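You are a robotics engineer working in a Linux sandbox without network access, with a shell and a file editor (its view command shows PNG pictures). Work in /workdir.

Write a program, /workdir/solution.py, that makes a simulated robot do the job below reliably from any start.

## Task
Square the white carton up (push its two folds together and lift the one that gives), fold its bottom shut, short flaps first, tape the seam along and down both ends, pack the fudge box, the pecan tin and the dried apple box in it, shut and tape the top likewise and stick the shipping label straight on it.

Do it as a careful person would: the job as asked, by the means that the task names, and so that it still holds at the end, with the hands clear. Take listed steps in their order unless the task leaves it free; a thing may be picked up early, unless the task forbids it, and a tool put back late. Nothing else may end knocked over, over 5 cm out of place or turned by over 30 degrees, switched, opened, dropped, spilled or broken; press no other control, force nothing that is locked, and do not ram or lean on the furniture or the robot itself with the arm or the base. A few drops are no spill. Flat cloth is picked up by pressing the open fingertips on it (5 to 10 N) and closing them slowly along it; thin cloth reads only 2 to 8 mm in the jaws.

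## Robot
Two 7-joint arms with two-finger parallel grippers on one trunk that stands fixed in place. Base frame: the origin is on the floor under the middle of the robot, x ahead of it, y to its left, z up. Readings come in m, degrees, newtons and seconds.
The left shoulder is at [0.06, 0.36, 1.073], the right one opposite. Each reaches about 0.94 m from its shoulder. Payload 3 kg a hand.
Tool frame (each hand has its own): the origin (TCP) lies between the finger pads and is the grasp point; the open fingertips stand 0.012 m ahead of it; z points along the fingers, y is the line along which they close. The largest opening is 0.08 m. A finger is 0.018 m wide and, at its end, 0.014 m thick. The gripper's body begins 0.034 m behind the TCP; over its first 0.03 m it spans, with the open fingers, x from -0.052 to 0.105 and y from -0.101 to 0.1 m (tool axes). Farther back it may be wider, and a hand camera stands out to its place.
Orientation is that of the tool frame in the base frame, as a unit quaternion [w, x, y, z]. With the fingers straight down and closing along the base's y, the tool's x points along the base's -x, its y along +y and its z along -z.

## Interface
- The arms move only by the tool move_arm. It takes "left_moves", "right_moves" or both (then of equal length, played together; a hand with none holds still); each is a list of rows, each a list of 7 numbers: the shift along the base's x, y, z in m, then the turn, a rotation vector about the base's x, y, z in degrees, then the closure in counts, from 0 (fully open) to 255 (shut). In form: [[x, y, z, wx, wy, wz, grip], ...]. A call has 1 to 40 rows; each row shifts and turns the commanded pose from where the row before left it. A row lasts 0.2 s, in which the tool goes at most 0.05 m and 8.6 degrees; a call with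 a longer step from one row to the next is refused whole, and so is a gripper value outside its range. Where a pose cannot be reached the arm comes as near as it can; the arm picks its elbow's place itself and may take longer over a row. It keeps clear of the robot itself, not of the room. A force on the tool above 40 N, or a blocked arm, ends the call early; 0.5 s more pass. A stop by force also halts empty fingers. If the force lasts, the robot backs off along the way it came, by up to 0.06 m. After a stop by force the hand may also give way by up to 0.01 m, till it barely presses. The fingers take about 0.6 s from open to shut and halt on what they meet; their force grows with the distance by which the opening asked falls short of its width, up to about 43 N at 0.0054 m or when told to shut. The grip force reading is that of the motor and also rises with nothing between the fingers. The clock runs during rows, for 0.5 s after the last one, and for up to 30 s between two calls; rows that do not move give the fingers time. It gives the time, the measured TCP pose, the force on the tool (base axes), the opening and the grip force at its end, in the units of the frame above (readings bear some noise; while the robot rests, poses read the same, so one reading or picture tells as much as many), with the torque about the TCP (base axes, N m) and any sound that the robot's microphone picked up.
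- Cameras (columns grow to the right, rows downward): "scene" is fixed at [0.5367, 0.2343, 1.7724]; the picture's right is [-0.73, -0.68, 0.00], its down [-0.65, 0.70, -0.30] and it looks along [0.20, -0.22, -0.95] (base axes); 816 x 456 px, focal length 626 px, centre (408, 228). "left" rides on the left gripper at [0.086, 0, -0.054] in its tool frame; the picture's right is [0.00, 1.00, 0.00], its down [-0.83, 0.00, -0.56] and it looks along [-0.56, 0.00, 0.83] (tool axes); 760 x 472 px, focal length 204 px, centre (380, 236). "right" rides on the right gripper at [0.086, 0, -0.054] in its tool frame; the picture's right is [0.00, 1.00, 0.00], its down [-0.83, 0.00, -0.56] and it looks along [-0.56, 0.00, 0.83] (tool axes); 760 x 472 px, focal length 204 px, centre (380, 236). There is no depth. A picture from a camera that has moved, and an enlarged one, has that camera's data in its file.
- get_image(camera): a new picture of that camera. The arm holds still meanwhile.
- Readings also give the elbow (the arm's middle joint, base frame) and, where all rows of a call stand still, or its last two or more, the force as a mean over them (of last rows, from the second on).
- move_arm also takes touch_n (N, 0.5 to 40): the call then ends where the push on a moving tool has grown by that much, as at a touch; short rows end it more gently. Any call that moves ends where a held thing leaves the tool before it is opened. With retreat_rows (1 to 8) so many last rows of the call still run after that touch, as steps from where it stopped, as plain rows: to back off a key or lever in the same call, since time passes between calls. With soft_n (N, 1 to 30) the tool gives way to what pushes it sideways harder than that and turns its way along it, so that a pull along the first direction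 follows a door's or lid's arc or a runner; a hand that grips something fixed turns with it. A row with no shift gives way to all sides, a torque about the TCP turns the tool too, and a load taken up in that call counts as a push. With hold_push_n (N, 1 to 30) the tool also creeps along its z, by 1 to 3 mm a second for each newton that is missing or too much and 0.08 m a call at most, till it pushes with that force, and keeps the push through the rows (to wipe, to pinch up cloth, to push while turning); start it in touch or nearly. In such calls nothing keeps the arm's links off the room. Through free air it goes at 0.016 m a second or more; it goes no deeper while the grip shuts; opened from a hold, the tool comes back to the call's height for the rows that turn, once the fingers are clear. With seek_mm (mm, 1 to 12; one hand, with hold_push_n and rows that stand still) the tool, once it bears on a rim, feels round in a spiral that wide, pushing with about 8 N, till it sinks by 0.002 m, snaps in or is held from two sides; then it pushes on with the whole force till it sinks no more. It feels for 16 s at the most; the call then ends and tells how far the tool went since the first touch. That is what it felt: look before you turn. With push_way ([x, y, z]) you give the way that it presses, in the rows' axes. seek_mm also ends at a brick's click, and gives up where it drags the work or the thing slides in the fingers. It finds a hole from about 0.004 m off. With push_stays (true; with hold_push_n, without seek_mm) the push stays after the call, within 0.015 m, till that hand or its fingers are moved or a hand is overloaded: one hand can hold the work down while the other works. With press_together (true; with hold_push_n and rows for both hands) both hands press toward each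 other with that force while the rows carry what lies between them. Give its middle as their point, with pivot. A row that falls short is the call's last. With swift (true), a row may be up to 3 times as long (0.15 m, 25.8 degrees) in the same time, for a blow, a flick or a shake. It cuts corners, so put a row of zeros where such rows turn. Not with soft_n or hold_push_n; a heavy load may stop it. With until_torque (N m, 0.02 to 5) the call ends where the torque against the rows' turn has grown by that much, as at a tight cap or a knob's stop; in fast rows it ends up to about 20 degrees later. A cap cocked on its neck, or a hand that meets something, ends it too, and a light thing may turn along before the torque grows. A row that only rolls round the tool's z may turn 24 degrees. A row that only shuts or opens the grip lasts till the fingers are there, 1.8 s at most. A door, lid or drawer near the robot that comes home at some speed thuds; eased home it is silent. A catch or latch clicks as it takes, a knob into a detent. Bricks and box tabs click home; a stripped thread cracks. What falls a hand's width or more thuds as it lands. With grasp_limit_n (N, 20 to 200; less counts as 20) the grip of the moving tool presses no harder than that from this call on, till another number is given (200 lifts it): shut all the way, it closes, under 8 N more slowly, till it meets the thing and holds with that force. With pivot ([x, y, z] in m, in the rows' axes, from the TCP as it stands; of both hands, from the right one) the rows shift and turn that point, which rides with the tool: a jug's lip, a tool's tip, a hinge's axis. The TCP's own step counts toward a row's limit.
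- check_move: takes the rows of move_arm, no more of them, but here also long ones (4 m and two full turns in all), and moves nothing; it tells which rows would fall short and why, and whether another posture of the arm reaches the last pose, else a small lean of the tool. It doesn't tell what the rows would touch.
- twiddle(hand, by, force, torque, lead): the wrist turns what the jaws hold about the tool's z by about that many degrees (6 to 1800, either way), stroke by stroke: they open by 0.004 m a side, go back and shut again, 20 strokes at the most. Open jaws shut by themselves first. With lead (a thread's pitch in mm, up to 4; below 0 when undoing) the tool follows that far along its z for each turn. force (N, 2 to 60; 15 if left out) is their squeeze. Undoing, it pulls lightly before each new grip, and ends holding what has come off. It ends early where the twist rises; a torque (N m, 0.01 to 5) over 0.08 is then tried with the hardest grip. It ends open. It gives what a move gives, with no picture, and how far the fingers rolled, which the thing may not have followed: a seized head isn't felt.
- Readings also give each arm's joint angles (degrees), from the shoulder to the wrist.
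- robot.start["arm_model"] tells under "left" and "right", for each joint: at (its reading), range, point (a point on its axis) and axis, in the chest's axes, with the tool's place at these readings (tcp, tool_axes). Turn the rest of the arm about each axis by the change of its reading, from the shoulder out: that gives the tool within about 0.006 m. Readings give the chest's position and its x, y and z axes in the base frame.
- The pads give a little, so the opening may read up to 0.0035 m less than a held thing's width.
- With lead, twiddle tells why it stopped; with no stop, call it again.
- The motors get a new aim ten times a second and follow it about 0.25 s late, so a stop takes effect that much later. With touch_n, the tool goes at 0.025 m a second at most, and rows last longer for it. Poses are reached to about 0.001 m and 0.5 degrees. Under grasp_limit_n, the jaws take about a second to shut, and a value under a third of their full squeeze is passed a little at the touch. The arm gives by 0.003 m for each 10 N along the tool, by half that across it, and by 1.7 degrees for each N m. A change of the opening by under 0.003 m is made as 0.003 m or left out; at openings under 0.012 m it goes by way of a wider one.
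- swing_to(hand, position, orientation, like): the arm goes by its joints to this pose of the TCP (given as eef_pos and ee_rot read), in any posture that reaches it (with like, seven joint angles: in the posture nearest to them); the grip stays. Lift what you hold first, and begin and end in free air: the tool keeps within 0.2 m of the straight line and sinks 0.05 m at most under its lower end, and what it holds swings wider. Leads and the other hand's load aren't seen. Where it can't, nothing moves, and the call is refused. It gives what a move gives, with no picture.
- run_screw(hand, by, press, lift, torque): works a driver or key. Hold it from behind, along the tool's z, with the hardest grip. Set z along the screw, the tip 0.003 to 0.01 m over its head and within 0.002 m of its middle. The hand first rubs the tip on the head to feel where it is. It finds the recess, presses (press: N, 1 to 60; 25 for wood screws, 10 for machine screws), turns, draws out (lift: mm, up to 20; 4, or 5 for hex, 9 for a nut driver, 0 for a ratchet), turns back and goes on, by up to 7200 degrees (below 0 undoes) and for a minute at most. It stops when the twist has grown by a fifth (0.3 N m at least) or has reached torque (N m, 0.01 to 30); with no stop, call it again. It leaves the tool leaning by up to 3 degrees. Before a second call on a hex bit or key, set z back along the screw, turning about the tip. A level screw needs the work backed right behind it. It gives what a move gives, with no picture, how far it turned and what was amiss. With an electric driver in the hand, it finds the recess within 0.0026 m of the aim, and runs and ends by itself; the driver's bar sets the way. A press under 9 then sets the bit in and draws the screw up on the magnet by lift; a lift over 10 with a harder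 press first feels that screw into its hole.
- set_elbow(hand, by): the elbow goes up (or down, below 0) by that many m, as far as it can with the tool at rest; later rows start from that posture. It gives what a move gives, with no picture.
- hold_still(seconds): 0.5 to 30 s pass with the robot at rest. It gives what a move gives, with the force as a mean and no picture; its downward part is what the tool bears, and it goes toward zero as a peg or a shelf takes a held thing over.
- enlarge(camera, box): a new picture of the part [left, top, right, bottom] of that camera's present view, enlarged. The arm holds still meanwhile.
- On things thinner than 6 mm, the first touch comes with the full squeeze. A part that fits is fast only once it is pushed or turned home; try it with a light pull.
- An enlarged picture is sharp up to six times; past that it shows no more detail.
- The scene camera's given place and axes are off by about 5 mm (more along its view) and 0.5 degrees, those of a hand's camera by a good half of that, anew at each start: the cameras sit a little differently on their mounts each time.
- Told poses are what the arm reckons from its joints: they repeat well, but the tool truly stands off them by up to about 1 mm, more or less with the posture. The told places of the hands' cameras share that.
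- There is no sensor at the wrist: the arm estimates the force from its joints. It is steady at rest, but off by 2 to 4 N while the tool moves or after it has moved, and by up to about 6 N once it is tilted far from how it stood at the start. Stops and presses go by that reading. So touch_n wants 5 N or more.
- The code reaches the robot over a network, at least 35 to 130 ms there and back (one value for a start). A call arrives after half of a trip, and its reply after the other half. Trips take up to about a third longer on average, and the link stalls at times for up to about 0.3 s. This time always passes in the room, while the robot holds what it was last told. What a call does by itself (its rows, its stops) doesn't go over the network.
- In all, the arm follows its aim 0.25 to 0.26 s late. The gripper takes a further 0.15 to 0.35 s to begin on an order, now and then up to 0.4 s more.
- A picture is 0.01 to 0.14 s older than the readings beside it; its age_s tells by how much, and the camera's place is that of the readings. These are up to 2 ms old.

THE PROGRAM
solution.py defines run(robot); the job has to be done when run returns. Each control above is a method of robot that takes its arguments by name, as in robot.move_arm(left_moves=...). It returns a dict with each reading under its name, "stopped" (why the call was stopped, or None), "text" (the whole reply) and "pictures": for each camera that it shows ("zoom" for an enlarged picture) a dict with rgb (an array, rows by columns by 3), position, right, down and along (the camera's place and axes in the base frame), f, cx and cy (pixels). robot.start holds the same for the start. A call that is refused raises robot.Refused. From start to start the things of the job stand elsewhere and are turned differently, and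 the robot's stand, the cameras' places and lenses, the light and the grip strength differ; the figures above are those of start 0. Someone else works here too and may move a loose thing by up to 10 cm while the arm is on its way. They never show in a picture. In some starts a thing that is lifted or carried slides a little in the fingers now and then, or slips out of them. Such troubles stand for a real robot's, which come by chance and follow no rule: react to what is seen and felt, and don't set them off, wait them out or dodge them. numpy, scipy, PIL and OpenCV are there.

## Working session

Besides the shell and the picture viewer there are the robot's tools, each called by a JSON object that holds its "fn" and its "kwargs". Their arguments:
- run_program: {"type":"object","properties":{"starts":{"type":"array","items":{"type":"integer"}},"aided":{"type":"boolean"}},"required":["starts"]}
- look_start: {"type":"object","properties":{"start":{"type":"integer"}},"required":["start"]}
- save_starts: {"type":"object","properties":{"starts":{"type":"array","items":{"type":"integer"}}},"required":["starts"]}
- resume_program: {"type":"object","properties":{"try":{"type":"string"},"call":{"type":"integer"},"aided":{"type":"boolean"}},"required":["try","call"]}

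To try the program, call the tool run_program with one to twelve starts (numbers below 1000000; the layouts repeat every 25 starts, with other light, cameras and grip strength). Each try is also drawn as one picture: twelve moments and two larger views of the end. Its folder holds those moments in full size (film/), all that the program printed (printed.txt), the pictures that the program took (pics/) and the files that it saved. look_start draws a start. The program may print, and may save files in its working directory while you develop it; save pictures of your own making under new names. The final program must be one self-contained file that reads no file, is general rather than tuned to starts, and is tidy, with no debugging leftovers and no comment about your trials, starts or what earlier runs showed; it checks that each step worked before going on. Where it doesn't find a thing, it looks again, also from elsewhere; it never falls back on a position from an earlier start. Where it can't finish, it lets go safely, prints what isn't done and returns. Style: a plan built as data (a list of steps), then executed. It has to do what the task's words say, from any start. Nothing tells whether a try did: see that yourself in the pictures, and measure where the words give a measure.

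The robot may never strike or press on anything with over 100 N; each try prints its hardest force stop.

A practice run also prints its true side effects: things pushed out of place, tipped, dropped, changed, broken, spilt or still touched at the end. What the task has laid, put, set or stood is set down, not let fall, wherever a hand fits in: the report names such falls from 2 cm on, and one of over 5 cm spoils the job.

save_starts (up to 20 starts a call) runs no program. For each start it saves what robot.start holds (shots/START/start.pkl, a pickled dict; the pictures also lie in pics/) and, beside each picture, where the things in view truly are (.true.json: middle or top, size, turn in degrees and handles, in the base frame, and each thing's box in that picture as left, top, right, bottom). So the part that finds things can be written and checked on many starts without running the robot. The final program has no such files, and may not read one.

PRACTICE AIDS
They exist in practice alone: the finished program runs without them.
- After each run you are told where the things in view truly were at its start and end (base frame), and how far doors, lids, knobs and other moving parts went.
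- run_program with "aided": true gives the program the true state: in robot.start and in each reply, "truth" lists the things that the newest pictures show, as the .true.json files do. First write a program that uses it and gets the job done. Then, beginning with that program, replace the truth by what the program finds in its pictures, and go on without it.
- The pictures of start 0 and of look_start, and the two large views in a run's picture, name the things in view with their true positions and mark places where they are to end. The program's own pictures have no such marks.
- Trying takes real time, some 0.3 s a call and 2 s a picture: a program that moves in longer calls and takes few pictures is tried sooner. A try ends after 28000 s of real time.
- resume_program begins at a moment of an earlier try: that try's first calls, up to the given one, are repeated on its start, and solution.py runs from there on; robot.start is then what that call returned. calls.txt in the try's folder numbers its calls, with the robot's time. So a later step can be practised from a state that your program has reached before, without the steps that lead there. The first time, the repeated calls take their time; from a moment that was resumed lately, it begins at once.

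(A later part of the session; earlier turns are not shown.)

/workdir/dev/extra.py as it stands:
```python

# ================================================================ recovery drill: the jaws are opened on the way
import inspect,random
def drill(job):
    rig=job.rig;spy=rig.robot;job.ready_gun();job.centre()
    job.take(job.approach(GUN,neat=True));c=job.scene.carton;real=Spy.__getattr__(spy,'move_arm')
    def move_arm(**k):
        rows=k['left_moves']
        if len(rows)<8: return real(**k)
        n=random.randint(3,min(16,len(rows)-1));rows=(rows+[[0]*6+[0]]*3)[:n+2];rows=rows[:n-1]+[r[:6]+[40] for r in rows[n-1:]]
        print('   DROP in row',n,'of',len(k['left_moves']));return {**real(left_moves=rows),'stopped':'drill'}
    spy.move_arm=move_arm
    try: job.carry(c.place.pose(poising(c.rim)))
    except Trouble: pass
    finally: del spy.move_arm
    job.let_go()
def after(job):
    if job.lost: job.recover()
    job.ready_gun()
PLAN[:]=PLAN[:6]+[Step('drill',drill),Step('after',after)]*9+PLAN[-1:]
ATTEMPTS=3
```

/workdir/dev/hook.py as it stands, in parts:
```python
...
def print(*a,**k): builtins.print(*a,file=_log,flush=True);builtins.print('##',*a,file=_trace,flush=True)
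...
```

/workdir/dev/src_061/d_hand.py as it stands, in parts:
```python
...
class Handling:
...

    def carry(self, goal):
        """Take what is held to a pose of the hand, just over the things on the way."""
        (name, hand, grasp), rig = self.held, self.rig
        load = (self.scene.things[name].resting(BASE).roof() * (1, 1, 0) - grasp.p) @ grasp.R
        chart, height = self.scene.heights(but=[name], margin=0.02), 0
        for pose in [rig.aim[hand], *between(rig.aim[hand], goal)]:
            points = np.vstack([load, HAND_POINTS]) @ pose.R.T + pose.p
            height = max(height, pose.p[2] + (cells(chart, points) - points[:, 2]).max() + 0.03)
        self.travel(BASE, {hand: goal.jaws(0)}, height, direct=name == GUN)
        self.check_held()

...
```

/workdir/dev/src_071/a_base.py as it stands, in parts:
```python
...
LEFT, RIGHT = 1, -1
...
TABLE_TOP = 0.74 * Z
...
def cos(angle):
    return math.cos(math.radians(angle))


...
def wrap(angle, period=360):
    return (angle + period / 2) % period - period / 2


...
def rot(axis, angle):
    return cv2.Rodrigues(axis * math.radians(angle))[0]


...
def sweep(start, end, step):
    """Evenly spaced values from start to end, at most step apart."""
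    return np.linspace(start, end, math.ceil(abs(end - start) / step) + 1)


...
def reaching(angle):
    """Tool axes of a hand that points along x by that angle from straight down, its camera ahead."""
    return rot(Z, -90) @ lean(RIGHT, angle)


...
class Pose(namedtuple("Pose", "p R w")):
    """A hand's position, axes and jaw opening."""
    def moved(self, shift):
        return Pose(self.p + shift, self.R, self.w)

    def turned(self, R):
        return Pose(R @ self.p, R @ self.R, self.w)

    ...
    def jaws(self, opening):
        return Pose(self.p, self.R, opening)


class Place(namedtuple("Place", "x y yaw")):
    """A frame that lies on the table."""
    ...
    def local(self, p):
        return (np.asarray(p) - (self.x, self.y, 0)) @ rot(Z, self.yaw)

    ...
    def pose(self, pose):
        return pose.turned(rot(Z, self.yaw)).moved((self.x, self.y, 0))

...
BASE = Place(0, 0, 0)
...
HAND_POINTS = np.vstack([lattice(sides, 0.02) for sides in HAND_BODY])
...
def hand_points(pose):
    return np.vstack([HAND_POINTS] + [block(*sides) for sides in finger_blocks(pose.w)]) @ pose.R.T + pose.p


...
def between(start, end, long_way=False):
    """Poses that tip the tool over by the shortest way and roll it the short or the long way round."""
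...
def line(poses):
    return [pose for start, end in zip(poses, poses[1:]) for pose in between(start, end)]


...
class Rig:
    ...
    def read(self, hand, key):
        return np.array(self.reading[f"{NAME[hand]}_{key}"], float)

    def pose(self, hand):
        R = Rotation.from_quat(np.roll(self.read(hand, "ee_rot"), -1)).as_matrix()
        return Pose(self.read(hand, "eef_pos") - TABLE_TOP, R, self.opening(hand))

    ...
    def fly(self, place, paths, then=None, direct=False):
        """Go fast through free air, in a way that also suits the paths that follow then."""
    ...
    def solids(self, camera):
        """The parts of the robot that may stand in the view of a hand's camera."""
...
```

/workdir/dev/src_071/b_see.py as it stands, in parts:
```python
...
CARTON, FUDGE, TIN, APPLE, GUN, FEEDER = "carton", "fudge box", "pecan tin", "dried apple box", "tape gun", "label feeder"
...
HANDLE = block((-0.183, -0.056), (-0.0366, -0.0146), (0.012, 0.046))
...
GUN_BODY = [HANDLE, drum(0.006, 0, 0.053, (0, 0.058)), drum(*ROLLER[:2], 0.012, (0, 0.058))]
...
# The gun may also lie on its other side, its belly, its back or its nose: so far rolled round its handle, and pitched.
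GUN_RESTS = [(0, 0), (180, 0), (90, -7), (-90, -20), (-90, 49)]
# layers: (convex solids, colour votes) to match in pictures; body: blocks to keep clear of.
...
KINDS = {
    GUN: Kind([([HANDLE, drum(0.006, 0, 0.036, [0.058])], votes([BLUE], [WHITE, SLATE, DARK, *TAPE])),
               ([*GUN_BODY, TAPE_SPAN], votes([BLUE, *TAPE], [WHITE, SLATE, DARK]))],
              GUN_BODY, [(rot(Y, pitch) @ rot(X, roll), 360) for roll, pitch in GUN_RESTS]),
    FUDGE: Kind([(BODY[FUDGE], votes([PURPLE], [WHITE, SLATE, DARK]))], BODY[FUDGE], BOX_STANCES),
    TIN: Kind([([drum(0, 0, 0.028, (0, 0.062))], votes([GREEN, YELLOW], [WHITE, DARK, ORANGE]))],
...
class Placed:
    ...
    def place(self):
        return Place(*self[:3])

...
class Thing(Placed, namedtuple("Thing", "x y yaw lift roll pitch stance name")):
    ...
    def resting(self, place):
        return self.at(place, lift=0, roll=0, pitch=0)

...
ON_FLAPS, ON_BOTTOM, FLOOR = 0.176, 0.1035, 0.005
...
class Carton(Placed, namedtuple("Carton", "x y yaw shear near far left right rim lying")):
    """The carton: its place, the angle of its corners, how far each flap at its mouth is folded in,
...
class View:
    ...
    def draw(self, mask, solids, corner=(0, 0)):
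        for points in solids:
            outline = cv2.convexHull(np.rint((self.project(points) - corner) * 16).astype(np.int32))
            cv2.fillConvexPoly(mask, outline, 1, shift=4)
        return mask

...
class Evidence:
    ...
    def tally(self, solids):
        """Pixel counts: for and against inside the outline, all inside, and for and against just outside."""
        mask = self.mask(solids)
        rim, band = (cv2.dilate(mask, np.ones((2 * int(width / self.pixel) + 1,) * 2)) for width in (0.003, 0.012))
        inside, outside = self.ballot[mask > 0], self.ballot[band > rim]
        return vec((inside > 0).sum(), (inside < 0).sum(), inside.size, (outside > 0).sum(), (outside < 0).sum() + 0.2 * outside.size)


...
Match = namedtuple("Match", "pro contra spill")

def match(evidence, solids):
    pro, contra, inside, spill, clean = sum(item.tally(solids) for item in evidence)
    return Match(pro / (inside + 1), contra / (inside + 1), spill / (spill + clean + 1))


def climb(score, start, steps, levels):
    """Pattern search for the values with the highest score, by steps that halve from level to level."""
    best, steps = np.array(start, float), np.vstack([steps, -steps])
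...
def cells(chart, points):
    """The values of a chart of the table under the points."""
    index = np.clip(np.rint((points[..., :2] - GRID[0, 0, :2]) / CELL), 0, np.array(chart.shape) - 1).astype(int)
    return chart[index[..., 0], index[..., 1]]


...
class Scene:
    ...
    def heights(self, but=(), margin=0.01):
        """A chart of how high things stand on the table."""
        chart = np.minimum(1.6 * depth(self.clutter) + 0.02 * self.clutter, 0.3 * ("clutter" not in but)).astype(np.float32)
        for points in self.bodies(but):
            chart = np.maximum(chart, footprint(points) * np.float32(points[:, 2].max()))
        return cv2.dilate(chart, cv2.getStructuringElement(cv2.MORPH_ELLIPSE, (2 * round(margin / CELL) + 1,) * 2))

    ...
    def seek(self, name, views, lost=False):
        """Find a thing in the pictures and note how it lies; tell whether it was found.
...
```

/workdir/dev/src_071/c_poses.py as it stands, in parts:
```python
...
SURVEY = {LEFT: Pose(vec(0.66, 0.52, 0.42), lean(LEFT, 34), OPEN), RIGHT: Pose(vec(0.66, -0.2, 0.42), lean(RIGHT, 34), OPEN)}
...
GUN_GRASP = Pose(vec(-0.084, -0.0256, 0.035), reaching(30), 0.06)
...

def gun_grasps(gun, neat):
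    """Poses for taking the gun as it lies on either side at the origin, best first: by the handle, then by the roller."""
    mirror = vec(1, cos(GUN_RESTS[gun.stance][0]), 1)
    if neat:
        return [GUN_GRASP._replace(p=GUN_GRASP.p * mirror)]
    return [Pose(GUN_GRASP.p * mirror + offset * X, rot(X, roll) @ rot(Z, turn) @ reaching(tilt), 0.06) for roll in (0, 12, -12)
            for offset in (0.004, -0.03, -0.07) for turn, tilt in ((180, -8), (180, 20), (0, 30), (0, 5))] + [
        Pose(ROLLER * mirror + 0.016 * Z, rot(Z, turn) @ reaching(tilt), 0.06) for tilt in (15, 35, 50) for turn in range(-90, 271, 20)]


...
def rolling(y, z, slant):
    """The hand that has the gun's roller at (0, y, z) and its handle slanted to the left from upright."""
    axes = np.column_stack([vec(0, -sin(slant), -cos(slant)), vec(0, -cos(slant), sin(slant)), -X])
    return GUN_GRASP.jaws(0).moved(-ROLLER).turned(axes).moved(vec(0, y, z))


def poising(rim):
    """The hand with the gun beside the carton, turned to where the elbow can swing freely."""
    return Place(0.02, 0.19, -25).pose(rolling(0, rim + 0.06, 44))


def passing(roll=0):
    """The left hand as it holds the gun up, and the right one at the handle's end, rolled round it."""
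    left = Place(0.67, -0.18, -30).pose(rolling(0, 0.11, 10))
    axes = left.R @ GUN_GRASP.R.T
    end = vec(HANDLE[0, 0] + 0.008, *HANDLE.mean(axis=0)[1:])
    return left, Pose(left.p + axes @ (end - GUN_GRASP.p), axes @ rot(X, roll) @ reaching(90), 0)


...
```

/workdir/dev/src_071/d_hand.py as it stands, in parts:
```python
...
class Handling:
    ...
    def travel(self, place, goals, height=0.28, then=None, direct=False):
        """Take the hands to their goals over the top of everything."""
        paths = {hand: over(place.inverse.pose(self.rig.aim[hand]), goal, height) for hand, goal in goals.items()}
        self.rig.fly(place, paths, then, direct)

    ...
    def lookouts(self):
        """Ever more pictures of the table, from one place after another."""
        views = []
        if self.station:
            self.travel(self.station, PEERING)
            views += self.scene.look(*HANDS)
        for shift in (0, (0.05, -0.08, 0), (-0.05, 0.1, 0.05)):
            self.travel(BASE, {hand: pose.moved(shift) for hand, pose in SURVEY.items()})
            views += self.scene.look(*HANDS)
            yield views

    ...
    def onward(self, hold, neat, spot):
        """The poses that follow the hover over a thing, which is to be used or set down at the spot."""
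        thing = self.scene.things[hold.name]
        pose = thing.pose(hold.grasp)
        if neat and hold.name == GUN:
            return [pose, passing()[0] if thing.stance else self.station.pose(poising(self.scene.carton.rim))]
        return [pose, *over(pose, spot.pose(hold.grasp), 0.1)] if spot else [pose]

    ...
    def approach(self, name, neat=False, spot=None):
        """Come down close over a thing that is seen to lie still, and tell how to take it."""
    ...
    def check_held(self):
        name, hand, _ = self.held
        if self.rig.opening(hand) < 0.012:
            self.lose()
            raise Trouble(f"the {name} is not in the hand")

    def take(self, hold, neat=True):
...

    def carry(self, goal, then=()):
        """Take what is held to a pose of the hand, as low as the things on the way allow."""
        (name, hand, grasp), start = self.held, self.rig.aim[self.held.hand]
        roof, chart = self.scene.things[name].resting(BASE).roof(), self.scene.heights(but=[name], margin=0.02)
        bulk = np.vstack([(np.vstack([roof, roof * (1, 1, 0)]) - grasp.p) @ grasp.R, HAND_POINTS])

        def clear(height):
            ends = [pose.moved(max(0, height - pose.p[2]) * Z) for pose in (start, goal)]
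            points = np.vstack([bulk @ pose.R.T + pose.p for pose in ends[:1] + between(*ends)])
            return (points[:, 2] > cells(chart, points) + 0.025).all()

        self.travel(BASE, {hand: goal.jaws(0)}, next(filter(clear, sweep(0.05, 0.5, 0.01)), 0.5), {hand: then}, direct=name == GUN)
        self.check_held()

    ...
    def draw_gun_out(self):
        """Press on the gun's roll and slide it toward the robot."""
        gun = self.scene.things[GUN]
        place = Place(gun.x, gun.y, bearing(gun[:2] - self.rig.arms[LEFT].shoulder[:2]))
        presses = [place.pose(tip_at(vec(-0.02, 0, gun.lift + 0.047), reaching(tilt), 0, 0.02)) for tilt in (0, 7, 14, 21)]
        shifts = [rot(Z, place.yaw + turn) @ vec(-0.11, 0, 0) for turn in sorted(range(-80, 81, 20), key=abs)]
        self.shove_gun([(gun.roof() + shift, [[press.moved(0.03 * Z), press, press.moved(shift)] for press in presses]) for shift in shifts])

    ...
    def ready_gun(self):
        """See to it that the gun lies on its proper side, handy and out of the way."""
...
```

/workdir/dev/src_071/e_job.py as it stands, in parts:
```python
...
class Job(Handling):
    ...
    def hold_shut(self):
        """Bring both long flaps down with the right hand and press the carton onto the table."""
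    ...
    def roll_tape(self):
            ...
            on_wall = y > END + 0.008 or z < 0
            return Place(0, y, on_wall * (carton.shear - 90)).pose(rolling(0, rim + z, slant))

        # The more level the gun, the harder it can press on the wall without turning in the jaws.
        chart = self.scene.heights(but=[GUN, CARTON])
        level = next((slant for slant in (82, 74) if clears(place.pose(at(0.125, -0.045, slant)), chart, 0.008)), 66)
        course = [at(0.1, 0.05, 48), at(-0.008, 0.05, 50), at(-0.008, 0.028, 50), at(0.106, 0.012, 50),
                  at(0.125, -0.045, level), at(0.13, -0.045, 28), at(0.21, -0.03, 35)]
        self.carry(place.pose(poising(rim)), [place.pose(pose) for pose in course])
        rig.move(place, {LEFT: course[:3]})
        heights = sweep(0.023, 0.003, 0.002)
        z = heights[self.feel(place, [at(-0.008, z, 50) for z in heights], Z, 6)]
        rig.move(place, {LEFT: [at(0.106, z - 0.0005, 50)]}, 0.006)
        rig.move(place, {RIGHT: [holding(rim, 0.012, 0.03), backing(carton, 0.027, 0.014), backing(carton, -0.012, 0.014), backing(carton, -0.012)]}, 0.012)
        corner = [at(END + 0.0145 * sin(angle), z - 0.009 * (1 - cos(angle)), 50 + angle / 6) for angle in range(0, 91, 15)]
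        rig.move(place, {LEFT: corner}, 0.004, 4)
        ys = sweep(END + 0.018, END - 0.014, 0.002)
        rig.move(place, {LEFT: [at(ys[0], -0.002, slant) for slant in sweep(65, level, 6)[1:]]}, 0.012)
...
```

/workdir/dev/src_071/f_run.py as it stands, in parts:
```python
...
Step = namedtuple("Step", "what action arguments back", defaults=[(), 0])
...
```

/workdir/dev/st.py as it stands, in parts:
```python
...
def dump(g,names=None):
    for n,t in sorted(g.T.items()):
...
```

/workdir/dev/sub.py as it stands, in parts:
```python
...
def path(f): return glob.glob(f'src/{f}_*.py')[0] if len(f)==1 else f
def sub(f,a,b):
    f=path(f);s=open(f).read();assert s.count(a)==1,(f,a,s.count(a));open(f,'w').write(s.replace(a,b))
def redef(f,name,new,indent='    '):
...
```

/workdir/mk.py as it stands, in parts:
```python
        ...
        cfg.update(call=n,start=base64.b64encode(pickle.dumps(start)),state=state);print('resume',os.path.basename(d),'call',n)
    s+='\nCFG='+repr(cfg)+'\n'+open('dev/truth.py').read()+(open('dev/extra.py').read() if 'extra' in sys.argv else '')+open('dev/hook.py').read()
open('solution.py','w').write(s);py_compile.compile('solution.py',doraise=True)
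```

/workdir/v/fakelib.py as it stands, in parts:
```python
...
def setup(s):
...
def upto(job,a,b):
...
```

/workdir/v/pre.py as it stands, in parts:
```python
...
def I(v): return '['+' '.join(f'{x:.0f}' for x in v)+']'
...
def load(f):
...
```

```bash
cd /workdir && cat > v/gunfit.py <<'E'
exec(open('v/pre.py').read())
import sys
if not os.path.exists('v/gunset.pkl') or os.environ.get('NEW'):
    S=[]
    for f in sorted(glob.glob('runs/06[7-9]_*/see_*tape.pk')+glob.glob('runs/07*/see_*tape.pk')):
        step,_,raw,cams,args,T=pickle.loads(zlib.decompress(open(f,'rb').read()));t=T.get('blue tape gun')
        if t and t['centre'][2]>.7 and (t['tilt']>15 or (len(cams)>1 and '003_' not in f)): S.append((f,t['tilt']))
    pickle.dump(S,open('v/gunset.pkl','wb'))
S=pickle.load(open('v/gunset.pkl','rb'));M=[]
_m=match
def match(e,s): M.append(_m(e,s));return M[-1]
part=int(os.environ.get('P',0))
for f,tilt in S[part::2]:
    if os.environ.get('ONLY') and tilt<15: continue
    step,sc,V,args,T=load(f);t=T['blue tape gun'];n=f.split('see_')[1][:3]
    lost=any('LOST?' in l and f'see {int(n)} ' in l for l in open(os.path.dirname(f)+'/log.txt')) and len(V)>1 and not(len(V)==2 and sc.things[GUN].askew)
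    M.clear();t0=time.time();ok=sc.seek(GUN,V,lost=lost);g=sc.things[GUN]
    h=g.solids([HANDLE])[0].mean(0)+TABLE_TOP-t['handles'][0];q=[m.pro-2*m.contra-1.5*m.spill for m in M[len(KINDS[GUN].layers)-1::len(KINDS[GUN].layers)]];k=int(np.argmax(q))*len(KINDS[GUN].layers) if q else 0
    print(f[6:8]+'_'+f.split('start')[1].split('/')[0]+':'+n,len(V),'L'*lost,'tilt',tilt,ok,g.stance,I(rot(Z,-g.yaw)@h*1000),round(wrap(g.yaw-t['yaw'])),I([g.lift*1000,g.roll,g.pitch]),np.round(M[k:k+len(KINDS[GUN].layers)],2).ravel(),f'{time.time()-t0:.0f}s',flush=True)
E
P=0 ONLY=1 python3 - < v/gunfit.py > /tmp/g0.txt & sleep 15; P=1 ONLY=1 python3 - < v/gunfit.py > /tmp/g1.txt; wait; sort /tmp/g0.txt /tmp/g1.txt
```

```text
69_139:524 4 L tilt 90 True 4 [5 0 -3] 0 [0 0 0] [0.64 0.05 0.01 0.63 0.09 0.02] 25s
71_1001:201 4 L tilt 176 False 0 [-97 -147 8] 20 [0 0 0] [0.06 0.02 0.02 0.29 0.04 0.02] 10s
71_1001:204 6 L tilt 174 False 0 [-99 -154 8] 21 [0 0 0] [0.14 0.03 0.01 0.31 0.05 0.02] 15s
71_1001:212 1  tilt 176 True 1 [6 -0 8] 0 [0 0 0] [0.58 0.09 0.03 0.52 0.07 0.  ] 2s
71_1001:228 1  tilt 176 False 1 [6 -4 8] 0 [0 0 0] [0.   0.   0.   0.01 0.   0.  ] 0s
71_1001:242 4 L tilt 176 False 1 [6 -4 8] 0 [0 0 0] [0.04 0.01 0.02 0.27 0.03 0.02] 5s
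71_1001:245 6 L tilt 176 False 1 [6 -4 8] 0 [0 0 0] [0.11 0.03 0.01 0.29 0.04 0.02] 15s
71_1001:262 4 L tilt 175 True 1 [-0 -3 8] 0 [0 0 0] [0.17 0.03 0.01 0.29 0.05 0.01] 11s
71_1001:267 1  tilt 176 True 1 [6 -2 8] -1 [0 0 0] [0.63 0.06 0.03 0.52 0.06 0.  ] 2s
71_1001:271 1  tilt 176 True 1 [6 -0 8] 0 [0 0 0] [0.65 0.03 0.03 0.53 0.04 0.  ] 2s
71_1002:155 6 L tilt 176 False 0 [-398 -5 8] 89 [0 0 0] [0.04 0.   0.02 0.21 0.03 0.01] 5s
71_1002:175 6 L tilt 176 False 0 [-398 -5 8] 89 [0 0 0] [0.04 0.   0.02 0.21 0.03 0.02] 5s
71_1002:194 6 L tilt 176 False 0 [-398 -5 8] 89 [0 0 0] [0.04 0.   0.02 0.21 0.03 0.02] 4s
71_1006:202 4 L tilt 176 True 1 [5 -2 7] 0 [-1 0 0] [0.24 0.02 0.05 0.21 0.03 0.03] 8s
71_1006:207 1  tilt 176 True 1 [4 0 7] 0 [-1 0 0] [0.51 0.   0.07 0.38 0.01 0.  ] 1s
71_1006:220 1  tilt 176 True 1 [4 -1 7] -1 [-1 0 0] [0.5  0.   0.07 0.36 0.01 0.  ] 1s
71_1006:233 1  tilt 176 True 1 [3 -1 7] 0 [-1 0 0] [0.51 0.   0.07 0.37 0.01 0.  ] 1s
71_1010:117 1  tilt 176 True 1 [6 -0 8] 0 [0 0 0] [0.26 0.08 0.03 0.26 0.1  0.  ] 1s
71_1010:142 1  tilt 176 False 1 [2 -3 8] 0 [0 0 0] [0.   0.   0.07 0.22 0.05 0.04] 1s
71_1010:155 1  tilt 176 True 1 [6 0 8] 0 [0 0 0] [0.26 0.09 0.01 0.26 0.09 0.  ] 1s
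71_1014:149 1  tilt 176 True 1 [4 0 8] 0 [0 0 0] [0.65 0.04 0.02 0.5  0.05 0.  ] 1s
71_1014:162 1  tilt 176 True 1 [3 1 8] 0 [0 0 0] [0.36 0.04 0.13 0.36 0.07 0.  ] 1s
71_1014:239 1  tilt 176 False 1 [0 -17 8] 2 [0 0 0] [0.24 0.14 0.   0.19 0.11 0.  ] 1s
71_1014:259 1  tilt 176 False 1 [3 -17 8] 3 [0 0 0] [0.24 0.11 0.   0.17 0.11 0.  ] 1s
71_1014:279 1  tilt 174 False 1 [2 -19 8] 3 [0 0 0] [0.24 0.12 0.   0.17 0.11 0.  ] 1s
71_1015:132 4 L tilt 176 True 1 [5 1 8] 1 [0 0 0] [0.25 0.06 0.06 0.3  0.06 0.  ] 13s
71_1015:137 1  tilt 176 True 1 [6 1 8] 0 [0 0 0] [0.65 0.04 0.03 0.45 0.04 0.  ] 2s
71_1015:150 1  tilt 176 True 1 [-0 -0 8] 0 [0 0 0] [0.34 0.05 0.14 0.31 0.06 0.  ] 1s
71_1015:225 2  tilt 174 True 1 [8 -1 2] 2 [-1 1 -3] [0.51 0.02 0.05 0.34 0.02 0.  ] 16s
71_1015:228 2  tilt 174 True 1 [9 -1 3] 2 [1 3 -4] [0.5  0.02 0.05 0.3  0.02 0.02] 14s
71_1015:252 2  tilt 176 False 1 [18 -32 4] 5 [3 1 -4] [0.26 0.17 0.05 0.35 0.14 0.03] 17s
71_1015:269 6 L tilt 176 True 1 [3 -7 -4] 1 [-1 1 -5] [0.21 0.03 0.03 0.28 0.07 0.02] 13s
71_1015:276 2  tilt 176 True 1 [6 2 -5] -1 [-12 0 0] [0.35 0.03 0.07 0.42 0.09 0.05] 12s
71_1017:109 4 L tilt 176 True 1 [4 -0 1] 0 [0 2 -4] [0.18 0.02 0.03 0.2  0.06 0.02] 7s
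71_1017:112 6 L tilt 176 True 1 [5 2 -2] -2 [0 2 -5] [0.22 0.02 0.03 0.22 0.06 0.01] 11s
71_1017:118 2  tilt 176 True 1 [6 2 -2] -2 [-13 5 0] [0.33 0.02 0.06 0.36 0.06 0.03] 11s
71_1017:134 2  tilt 176 False 1 [14 13 -2] -8 [-13 5 0] [0.   0.   0.   0.04 0.   0.01] 5s
71_1017:148 4 L tilt 176 True 1 [2 -1 1] -1 [0 2 -4] [0.16 0.02 0.01 0.22 0.07 0.02] 8s
71_1017:154 2  tilt 176 True 1 [4 -1 1] -1 [4 -3 -4] [0.47 0.01 0.04 0.27 0.01 0.  ] 12s
71_1017:168 1  tilt 176 True 1 [1 0 8] 0 [0 0 0] [0.34 0.05 0.13 0.32 0.06 0.  ] 1s
71_1017:273 4 L tilt 177 True 1 [4 3 6] -1 [0 0 0] [0.21 0.03 0.06 0.19 0.05 0.  ] 14s
71_1017:278 1  tilt 177 True 1 [8 -1 6] 1 [0 0 0] [0.31 0.07 0.08 0.42 0.08 0.01] 1s
71_1017:296 4 L tilt 175 True 1 [5 2 8] -2 [0 0 0] [0.39 0.05 0.01 0.25 0.07 0.  ] 14s
71_1017:301 1  tilt 175 True 1 [8 -1 8] 0 [0 0 0] [0.33 0.08 0.07 0.47 0.07 0.05] 1s
71_1017:314 1  tilt 176 True 1 [9 -2 8] 0 [0 0 0] [0.26 0.07 0.06 0.44 0.08 0.05] 1s
71_1017:316 1  tilt 176 True 1 [7 -0 8] 0 [0 0 0] [0.3  0.08 0.07 0.44 0.08 0.04] 1s
71_1021:254 2  tilt 174 True 1 [3 -4 0] 0 [6 -7 -5] [0.32 0.01 0.   0.24 0.05 0.  ] 6s
71_1021:282 2  tilt 175 False 1 [4 -0 6] -2 [0 0 -1] [0.02 0.   0.05 0.07 0.02 0.01] 5s
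71_1021:306 1  tilt 176 False 1 [3 1 8] -1 [0 0 0] [0.   0.01 0.   0.02 0.   0.04] 0s
```

```bash
cd /workdir && cat dev/sub.py; grep -n "^CLEAR\|^EASY\|AMONG_THINGS\|GENTLE_STEP" src/a_base.py | head; cat fake.sh; ls v; sed -n 60,100p v/fakelib.py
```

```text
import glob,re
def path(f): return glob.glob(f'src/{f}_*.py')[0] if len(f)==1 else f
def sub(f,a,b):
    f=path(f);s=open(f).read();assert s.count(a)==1,(f,a,s.count(a));open(f,'w').write(s.replace(a,b))
def redef(f,name,new,indent='    '):
    f=path(f)
    s=open(f).read();m=re.search(r'^'+indent+'def '+name+r'\(.*?\n(?=\n*(?:'+indent+r'\S|\S|\Z))',s,re.S|re.M);assert m,name
    new=new.strip('\n');open(f,'w').write(s[:m.start()]+new+'\n'+s[m.end():] if new else s[:m.start()]+s[m.end():].lstrip('\n'))
146:EASY, CLEAR = 3, 0.22
147:AMONG_THINGS, GENTLE_STEP = 0.07, 0.012
323:                sinking = -legs[hand][2] * (hand_points(end)[:, 2].min() < AMONG_THINGS)
324:                needs += np.linalg.norm(legs[hand][:3]) / step, np.linalg.norm(legs[hand][3:]) / turn, sinking / GENTLE_STEP
#!/bin/bash
export OMP_NUM_THREADS=1 OPENBLAS_NUM_THREADS=1
L=${1:-range(25)}
S="list($L)[::2]" timeout 570 python3 -u - < v/fake.py > v/o1.txt 2>&1 &
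O=v/b.png S="list($L)[1::2]" timeout 570 python3 -u - < v/fake.py > v/o2.txt 2>&1; wait; cat v/o1.txt v/o2.txt | grep -vE "(return_gun|clear_table|spin) \[[^{]*$" | cut -c1-200
a.png
arm.py
b.png
c.png
col.py
crop.py
fake.py
fakelib.py
fallen.txt
fitall.py
geo.py
gunall.py
gunfit.py
gunset.pkl
h.py
ik.py
k1.py
k2.py
lab.py
lab2.py
low.py
m0.png
m12.png
m18.png
m20.png
m6.png
mklay.py
o1.txt
o2.txt
out.txt
pre.py
refit.py
rep.py
seekall.py
show.py
t1.py
t2.py
t3.py
tape.py
taped.py
def ob(s,*g,**k):
    if s.now=='spin': s.tp[RIGHT]=True
    if s.now in('stand_up','clear_table') and g: g=g[-1:]
    if s.now=='lay_down': g=s.outcomes
    return _ob(s,*g,**k)
Job.observe=ob
def feel(self,place,poses,d,f): self.rig.move(place,{LEFT:poses[:6]});return 5
Job.feel=feel
if os.path.exists('dev/fake_more.py'): exec(open('dev/fake_more.py').read())

def setup(s):
    places,carton,table,clutter,S=L[s];f=Fake(S);job=Job(f);f.bind(job);sc=job.scene
    sc.things={k:Thing.flat(k,Place(*v)) for k,v in places.items()};sc.carton=Carton(*carton);sc.carton=sc.carton if sc.carton.shear<90 else sc.carton._replace(shear=2,yaw=sc.carton.yaw-180)
    sc.table=table;sc.clutter=clutter;f.rec=0;f.gun=0;job.now='';next(job.lookouts());job.station=job.choose_station();return job,f,sc
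def I(v): return '['+' '.join(f'{x:.0f}' for x in v)+']'
def upto(job,a,b):
    f=job.rig.robot
    for i,st in list(enumerate(PLAN))[a:b]:
        f.notes={};n=job.now=st.action.__name__;job.tp={1:False,-1:False};f.gun=n=='tape_half';st.action(job,*st.arguments)
import zlib,base64
def rich(x):
    if isinstance(x,tuple) and x and isinstance(x[0],str) and x[0][0]=='@': return globals()[x[0][1:]](*x[1])
    if isinstance(x,dict): return {k:rich(v) for k,v in x.items()}
    return x
def resume(run,ck):
    r,s=run.split('_');n,S,st=pickle.load(open(f'runs/{int(r):03d}_start{s}/ck_{ck}.pkl','rb'));f=Fake(S);job=Job(f)
    J,Sc,R=map(rich,pickle.loads(zlib.decompress(base64.b64decode(st))));vars(job).update(J);vars(job.scene).update(Sc);vars(job.rig).update(R)
    f.bind(job);f.rec=0;f.gun=0;job.now='';job.tp={1:False,-1:False};return job,f,job.scene
def chartpic(job,extra=()):
    sc=job.scene;h=sc.heights(margin=0);im=np.dstack([sc.table*90+(h>0)*100,np.clip(h*1400,0,255),np.clip(h*1400,0,255)+(ceiling(job.station.point(WORK_ROOM))<.06)*(h==0)*120]).astype(np.uint8)
    for p in extra: im[footprint(p)]=(0,255,0)
    return cv2.resize(np.ascontiguousarray(im[::-1,::-1]),None,fx=2,fy=2,interpolation=0)
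```

```bash
cd /workdir && cat > /tmp/x.py <<'E'
exec(open('dev/sub.py').read())
sub('b','GUN_RESTS = [(0, 0), (180, 0),','GUN_RESTS = [(0, 0), (180, -4),')
redef('b','match','''
def match(evidence, solids):
    """How well the solids fit, going by those pictures that show something of their place."""
    tallies = [item.tally(solids) for item in evidence]
    pro, contra, inside, spill, clean = sum([tally for tally in tallies if tally[0] + tally[1] > 0.1 * tally[2]] or tallies)
    return Match(pro / (inside + 1), contra / (inside + 1), spill / (spill + clean + 1))
''',indent='')
redef('c','gun_grasps','''
def gun_grasps(gun, neat):
    """Poses for taking the gun by its handle as it lies on either side at the origin, best first, clear of its side plate."""
    roll, pitch = GUN_RESTS[gun.stance]
    slants = [(0, 0, (0, 30))] if neat else product(
        (0, 12, -12), (-0.018 if roll else 0.004, -0.035, -0.07), ((180, -8), (180, 20), (0, 30), (0, 5)))
    return [Pose(GUN_GRASP.p * (1, cos(roll), 1) + offset * X, rot(X, dip) @ rot(Z, turn) @ reaching(tilt), GUN_GRASP.w).turned(rot(Y, pitch))
            for dip, offset, (turn, tilt) in slants]
''',indent='')
redef('c','poising','''
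def poising(rim):
    """The hand with the gun upright beside the carton, turned to where the elbow can swing freely: low, and then raised."""
    return [Place(0.02, 0.19, -25).pose(rolling(0, z, slant)) for z, slant in ((0.045, 55), (rim + 0.06, 44))]
''',indent='')
sub('d','''            return [pose, passing()[0] if thing.stance else self.station.pose(poising(self.scene.carton.rim))]''',
'''            return [pose, *(passing()[:1] if thing.stance else map(self.station.pose, poising(self.scene.carton.rim)))]''')
sub('d','''        for shift in (0, (0.05, -0.08, 0), (-0.05, 0.1, 0.05)):
            self.travel(BASE, {hand: pose.moved(shift) for hand, pose in SURVEY.items()})''',
'''        for x, y, apart, z in ((0, 0, 0, 0), (0.05, -0.08, 0, 0), (-0.05, 0.1, 0, 0.05), (-0.05, 0, 0.25, 0.05)):
            self.travel(BASE, {hand: pose.moved((x, y + hand * apart, z)) for hand, pose in SURVEY.items()})''')
sub('e','''        self.carry(place.pose(poising(rim)), [place.pose(pose) for pose in course])
''','''        low, raised = poising(rim)
        self.carry(place.pose(low))
        rig.fly(place, {LEFT: [raised]}, {LEFT: course}, direct=True)
        self.check_held()
''')
sub('d','def carry(self, goal, then=()):','def carry(self, goal):')
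sub('d','0.5), {hand: then}, direct=name == GUN)','0.5), direct=name == GUN)')
E
python3 - < /tmp/x.py; grep -n "\.carry(" src/*.py; cat v/o1.txt v/o2.txt > /tmp/fake_before.txt; ./fake.sh | grep -v "^   t "
```

```text
src/d_hand.py:235:        self.carry(spot.pose(grasp.moved(0.02 * Z)))
src/d_hand.py:361:        self.carry(left)
src/e_job.py:332:        self.carry(place.pose(low))
src/e_job.py:403:        self.carry(place.pose(above))
0 station [0.675 0.125 0.   ] D 0.783
2 station [0.6  0.17 0.  ] D 0.757
4 station [0.67 0.13 0.  ] D 0.782
6 station [0.655 0.16  0.   ] D 0.79
8 station [0.665 0.135 0.   ] D 0.782
10 station [0.675 0.125 0.   ] D 0.783
12 station [ 0.665  0.06  -5.   ] D 0.736
14 station [0.625 0.1   0.   ] D 0.729
16 station [0.65  0.165 0.   ] D 0.79
18 station [0.66  0.185 5.   ] D 0.811
20 station [ 0.605  0.36  -5.   ] D 0.903
22 station [0.62  0.195 0.   ] D 0.788
24 station [0.655 0.145 0.   ] D 0.78
1 station [0.685 0.145 0.   ] D 0.804
3 station [0.625 0.13  0.   ] D 0.748
5 station [0.67  0.115 0.   ] D 0.773
7 station [0.645 0.185 5.   ] D 0.8
9 station [0.665 0.135 0.   ] D 0.782
11 station [0.69 0.11 0.  ] D 0.786
13 station [0.68 0.18 0.  ] D 0.822
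15 station [0.67  0.145 0.   ] D 0.792
17 station [0.595 0.22  0.   ] D 0.789
19 station [0.67 0.13 0.  ] D 0.782
21 station [ 0.64  0.13 -5.  ] D 0.759
23 station [ 0.65   0.105 -5.   ] D 0.751
```

```bash
cd /workdir && cat v/fake.py; grep -v "station" v/o1.txt | head -12 | cut -c1-220; cat > /tmp/x.py <<'E'
exec(open('v/fakelib.py').read())
for s in (0,3,10,20,23):
    job,f,sc=setup(s);upto(job,1,6);job.now='tape_half';f.gun=1
    job.ready_gun();job.hold_shut();job.take(job.approach(GUN,neat=True));a=job.rig.aim[LEFT];log=[]
    mv=f.move_arm
    def spy(left_moves=None,**k):
        a=f.aim[LEFT];out=[]
        for r in left_moves or []:
            r=np.array(r);a=Pose(a.p+r[:3],Rotation.from_rotvec(r[3:6],degrees=True).as_matrix()@a.R,0)
            P=(np.vstack(GUN_BODY)-GUN_GRASP.p)@GUN_GRASP.R@a.R.T+a.p;out.append(f'{P[:,2].min()*1000:.0f}/{hand_points(a)[:,2].min()*1000:.0f}')
        print(s,' '.join(out));return mv(left_moves=left_moves,**k)
    f.move_arm=spy;c=sc.carton;low,raised=poising(c.rim);f.notes={};job.carry(c.place.pose(low));print(I(f.q[LEFT]));job.rig.fly(c.place,{LEFT:[raised]},direct=True);print(I(f.q[LEFT]),f.notes)
E
python3 - < /tmp/x.py
```

```text
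exec(open('v/fakelib.py').read())
cv2.setNumThreads(1)
tiles=[];allp=[]
for s in eval(os.environ.get('S','range(25)')):
    places,carton,table,clutter,S=L[s];f=Fake(S);job=Job(f);f.bind(job);sc=job.scene;t0=time.time()
    sc.things={k:Thing.flat(k,Place(*v)) for k,v in places.items()};sc.carton=Carton(*carton);sc.carton=sc.carton if sc.carton.shear<90 else sc.carton._replace(shear=2,yaw=sc.carton.yaw-180);sc.table=table;sc.clutter=clutter;f.rec=0;f.gun=0
    im=np.zeros(GRID.shape,np.uint8);im[table]=(90,30,30);im[clutter]=(120,120,60)
    def draw(col):
        for b in sc.bodies(): m=footprint(b);im[m&(depth(m)<.008)]=col
    draw((150,150,150));sw=[]
    next(job.lookouts());job.station=job.choose_station()
    print(s,'station',np.array(job.station),'D',round(job.station.distance((.06,-.36)),3))
    for i,st in enumerate(PLAN[1:],1):
        f.notes={};n=job.now=st.action.__name__;job.tp={1:False,-1:False}
        if 'mess' in globals(): mess(job,i,n,st)
        before=dict(sc.things);f.rec=n in('fold_short_flaps','fold_long_flaps','spin','lay_down','spread_flaps');f.gun=n=='tape_half'
        try: st.action(job,*st.arguments)
        except Exception as e: print('  ',i,n,'EXC',repr(e) if isinstance(e,Trouble) else traceback.format_exc()[-400:]);break
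        mv=[k[:5] for k in sc.things if sc.things[k].place.distance(before[k])>.001 and not(n=='pack' and k==st.arguments[0])]
        sw+=[f'{i}{k[2]}' for k in f.notes if k in('swl','swr')];f.notes={k:v for k,v in f.notes.items() if k not in('swl','swr') or VERB}
        if f.notes or mv: print('  ',i,n,mv or '',str(f.notes or '').replace('array',''))
        if n=='spin' and i<10: draw((0,255,0))
    print('   t',round(f.t),round(time.time()-t0),'swings',*sw)
    t=np.ascontiguousarray(im[30:190,70:360][::-1,::-1]);cv2.putText(t,str(s),(3,14),0,.5,(255,255,255));tiles.append(t);allp+=f.pts
tiles+=[tiles[0]*0]*(-len(tiles)%5)
Image.fromarray(np.vstack([np.hstack(tiles[i:i+5]) for i in range(0,len(tiles),5)])).save(os.environ.get('O','v/a.png'))
if VERB:
    p=np.vstack(allp)
    for y in np.arange(.28,-.3,-.02): print(f'{y:5.2f}',' '.join((lambda m:f'{p[m,2].min()*1000:3.0f}' if m.any() else '  .')((abs(p[:,0]-x)<=.01)&(abs(p[:,1]-y)<=.01)) for x in np.arange(-.22,.22,.02)))
   1 clear_table ['fudge', 'tape '] 
   19 spin ['fudge', 'pecan', 'dried'] 
   23 return_gun ['tape '] 
   t 878 16 swings 1l 2l 3l 6l 7r 8l 10l 11r 14r 18l 20l 21r
   1 clear_table ['fudge', 'dried', 'tape '] 
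   19 spin ['fudge', 'pecan', 'dried'] 
   23 return_gun ['tape '] 
   t 885 16 swings 1l 1r 2r 3l 6l 7r 8r 11r 12l 15r 21r
   19 spin ['fudge', 'pecan', 'dried'] 
   t 795 16 swings 1l 1r 2l 3l 6l 7r 8l 11r 14r 18l 20l
   1 clear_table ['fudge', 'pecan', 'dried', 'tape '] 
   19 spin ['fudge', 'pecan', 'dried'] 
0 35/56 43/61 50/67 55/72 59/78 65/84 71/81 78/78 85/76 83/75 80/74 76/75 70/77 63/80 56/84 50/85 43/89 37/94 33/101
[-5 36 -16 105 101 71 -78]
0 71/146 109/191 147/237 185/283 224/329
[3 11 -20 110 86 59 -65] {}
3 35/56 43/61 50/67 55/72 60/78 65/84 71/81 78/79 85/77 84/75 81/74 76/75 70/77 64/80 57/84 50/85 43/89 37/94 33/101
[-47 32 28 114 85 55 -83]
3 71/146 109/191 147/237 185/283 224/329
[-48 3 32 119 83 56 -67] {}
10 57/78 95/116 132/153 170/191 208/228 245/266 246/265 247/264 245/263 244/262 243/255 244/246 243/237 235/229 225/221 214/215 202/210 189/207 176/204 163/199 150/196 138/195 128/195 96/164 65/132 33/101
[-12 35 -9 105 97 68 -78]
10 71/146 109/191 147/237 185/283 224/329
[-6 11 -10 110 85 58 -65] {}
20 35/56 42/61 49/66 56/72 59/77 64/82 69/85 75/83 82/80 87/78 85/77 82/76 77/77 71/78 64/81 57/85 51/86 44/89 38/94 33/101
[-56 52 21 80 59 75 -67]
20 71/146 109/191 147/237 185/283 224/329
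[-59 27 24 89 61 77 -62] {}
23 63/84 106/127 149/170 192/213 235/256 236/255 238/254 235/253 233/252 233/247 233/238 234/228 228/220 218/212 207/206 195/201 182/197 168/195 155/190 141/186 129/185 118/185 75/143 33/101
[-7 36 -13 103 97 72 -78]
23 71/146 109/191 147/237 185/283 224/329
[0 12 -16 108 84 62 -65] {}
```

```bash
cd /workdir && cat > /tmp/x.py <<'E'
exec(open('v/fakelib.py').read())
for s in range(int(os.environ['P']),25,2):
    job,f,sc=setup(s);upto(job,1,2);sc.carton=Carton(*job.station,90,90,90,90,90,ON_FLAPS,False)
    g=sc.things[GUN];start=g.pose(GUN_GRASP).moved(.02*Z);goal=job.station.pose(poising(0)[0]);grasp=GUN_GRASP
    roof,chart=g.resting(BASE).roof(),sc.heights(but=[GUN],margin=.02);bulk=np.vstack([(np.vstack([roof,roof*(1,1,0)])-grasp.p)@grasp.R,HAND_POINTS])
    def worst(height,bend):
        ends=[p.moved(max(0,height-p.p[2])*Z) for p in(start,goal)];m=between(*ends);path=ends[:1]+line([ends[0],m[len(m)//2].moved(bend),ends[1]])
        P=np.vstack([bulk@p.R.T+p.p for p in path]);d=P[:,2]-cells(chart,P)-.025;return d.min(),P[d.argmin()],d.argmin()//len(bulk)
    out=[]
    for b in[(0,0,0),(0,.05,0),(0,.1,0),(0,.15,0),(-.05,0,0),(-.05,.05,0),(-.05,.1,0),(-.1,.1,0)]:
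        out.append(next(h for h in sweep(.05,.5,.01) if worst(h,b)[0]>0)*100)
    w=worst(.05,(0,0,0));print(s,I(job.station.local((g.x,g.y,0))*1000),round(g.yaw),I(out),I(job.station.local(w[1])*1000) if w[0]<0 else '',w[2])
E
P=0 python3 - < /tmp/x.py > /tmp/g0.txt & P=1 python3 - < /tmp/x.py > /tmp/g1.txt; wait; sort -n /tmp/g0.txt /tmp/g1.txt
```

```text
0 [105 405 0] -25 [7 7 7 7 7 7 7 7] [-66 444 20] 0
1 [255 325 0] -38 [28 7 7 7 28 7 7 7] [72 134 67] 10
2 [120 560 0] -22 [7 7 7 7 7 7 7 7] [-53 591 20] 0
3 [177 523 0] -23 [7 7 7 7 7 7 7 7] [5 557 20] 0
4 [187 362 0] -12 [29 7 7 7 29 7 7 7] [47 133 65] 13
5 [230 335 0] -32 [28 7 7 7 28 7 7 7] [54 137 64] 11
6 [125 510 0] -32 [7 7 7 7 7 7 7 7] [-40 570 20] 0
7 [264 323 0] -44 [11 12 12 12 7 7 7 7] [158 455 47] 4
8 [175 395 0] -40 [10 10 10 10 10 10 10 10] [223 260 20] 0
9 [115 415 0] -26 [7 7 7 7 7 7 7 7] [-55 457 20] 0
10 [265 305 0] -43 [29 7 7 7 29 7 7 7] [59 135 60] 11
11 [210 450 0] -20 [7 7 7 7 7 7 7 7] [36 474 20] 0
12 [260 354 0] -45 [7 7 7 7 7 7 7 7] [105 436 20] 0
13 [196 429 0] -26 [7 7 7 7 7 7 7 7] [25 471 20] 0
14 [215 350 0] -37 [7 7 7 7 7 7 7 7] [56 424 20] 0
15 [210 325 0] -34 [29 7 7 7 29 7 7 7] [46 135 63] 11
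16 [210 465 0] -33 [10 10 9 9 10 9 9 9] [254 311 33] 1
17 [77 435 0] -19 [7 7 7 7 7 7 7 7] [-97 456 20] 0
18 [66 521 0] -8 [7 7 7 7 7 7 7 7] [-110 524 20] 0
19 [90 580 0] -25 [7 7 7 7 7 7 7 7] [-81 619 20] 0
20 [160 406 0] -17 [7 7 7 7 7 7 7 7] [-15 405 20] 0
21 [99 470 0] -24 [10 10 10 10 10 10 10 10] [-67 514 20] 0
22 [154 460 0] -14 [7 7 7 7 7 7 7 7] [-21 465 20] 0
23 [203 324 0] -38 [29 7 7 7 30 7 7 7] [44 133 63] 11
24 [165 445 0] -33 [7 7 7 7 7 7 7 7] [1 508 20] 0
```

```bash
cd /workdir && cat > /tmp/x.py <<'E'
exec(open('dev/sub.py').read())
redef('d','carry','''
    def carry(self, goal):
        """Take what is held to a pose of the hand, as low as the things on the way allow; the heavy gun goes round the carton."""
        (name, hand, grasp), start = self.held, self.rig.aim[self.held.hand]
        roof, chart = self.scene.things[name].resting(BASE).roof(), self.scene.heights(but=[name], margin=0.02)
        bulk = np.vstack([(np.vstack([roof, roof * (1, 1, 0)]) - grasp.p) @ grasp.R, HAND_POINTS])
        for height, bend in product(sweep(0.05, 0.5, 0.01), (0, 0.05, 0.1) if name == GUN else [0]):
            way = [pose.moved(max(0, height - pose.p[2]) * Z).jaws(0) for pose in (start, goal)]
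            if bend:
                straight = between(*way)
                way.insert(1, straight[len(straight) // 2].moved(bend * Y))
            points = np.vstack([bulk @ pose.R.T + pose.p for pose in way[:1] + line(way)])
            if (points[:, 2] > cells(chart, points) + 0.025).all():
                break
        self.rig.fly(BASE, {hand: way + [goal.jaws(0)]}, direct=name == GUN)
        self.check_held()
''')
sub('dev/extra.py','job.carry(c.place.pose(poising(c.rim)))','job.carry(c.place.pose(poising(c.rim)[0]))')
sub('dev/extra.py',"[Step('drill',drill),Step('after',after)]*9","[Step('draw',draw),Step('after',after)]+[Step('drill',drill),Step('after',after)]*9")
sub('dev/extra.py',"def after(job):","def draw(job):\n    g=job.scene.things[GUN]\n    if g.x>job.station.x+.19 and not hasattr(job,'drawn'): job.drawn=1;job.draw_gun_out()\ndef after(job):")
sub('dev/extra.py',"min(16,len(rows)-1)","len(rows)-1")
E
python3 - < /tmp/x.py; ./fake.sh | grep -v "^   t \|station"; python3 mk.py extra truth=0 tol=15 fmax=32 cap=950 zoom=0; cat mk.py | head -60
```

```text
import sys,glob,pickle,base64,py_compile,os
cfg={k:eval(v) for k,v in(a.split('=') for a in sys.argv[1:] if '=' in a)}
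s=''.join(open(f).read() for f in sorted(glob.glob('src/*.py')))
if 'final' not in sys.argv:
    if 'run' in cfg:
        d=glob.glob(f"runs/{cfg['run']:03d}_start{cfg.get('s','*')}")[0];n,start,state=pickle.load(open(f"{d}/ck_{cfg.get('ck',cfg['first'])}.pkl",'rb'))
        cfg.update(call=n,start=base64.b64encode(pickle.dumps(start)),state=state);print('resume',os.path.basename(d),'call',n)
    s+='\nCFG='+repr(cfg)+'\n'+open('dev/truth.py').read()+(open('dev/extra.py').read() if 'extra' in sys.argv else '')+open('dev/hook.py').read()
open('solution.py','w').write(s);py_compile.compile('solution.py',doraise=True)
```

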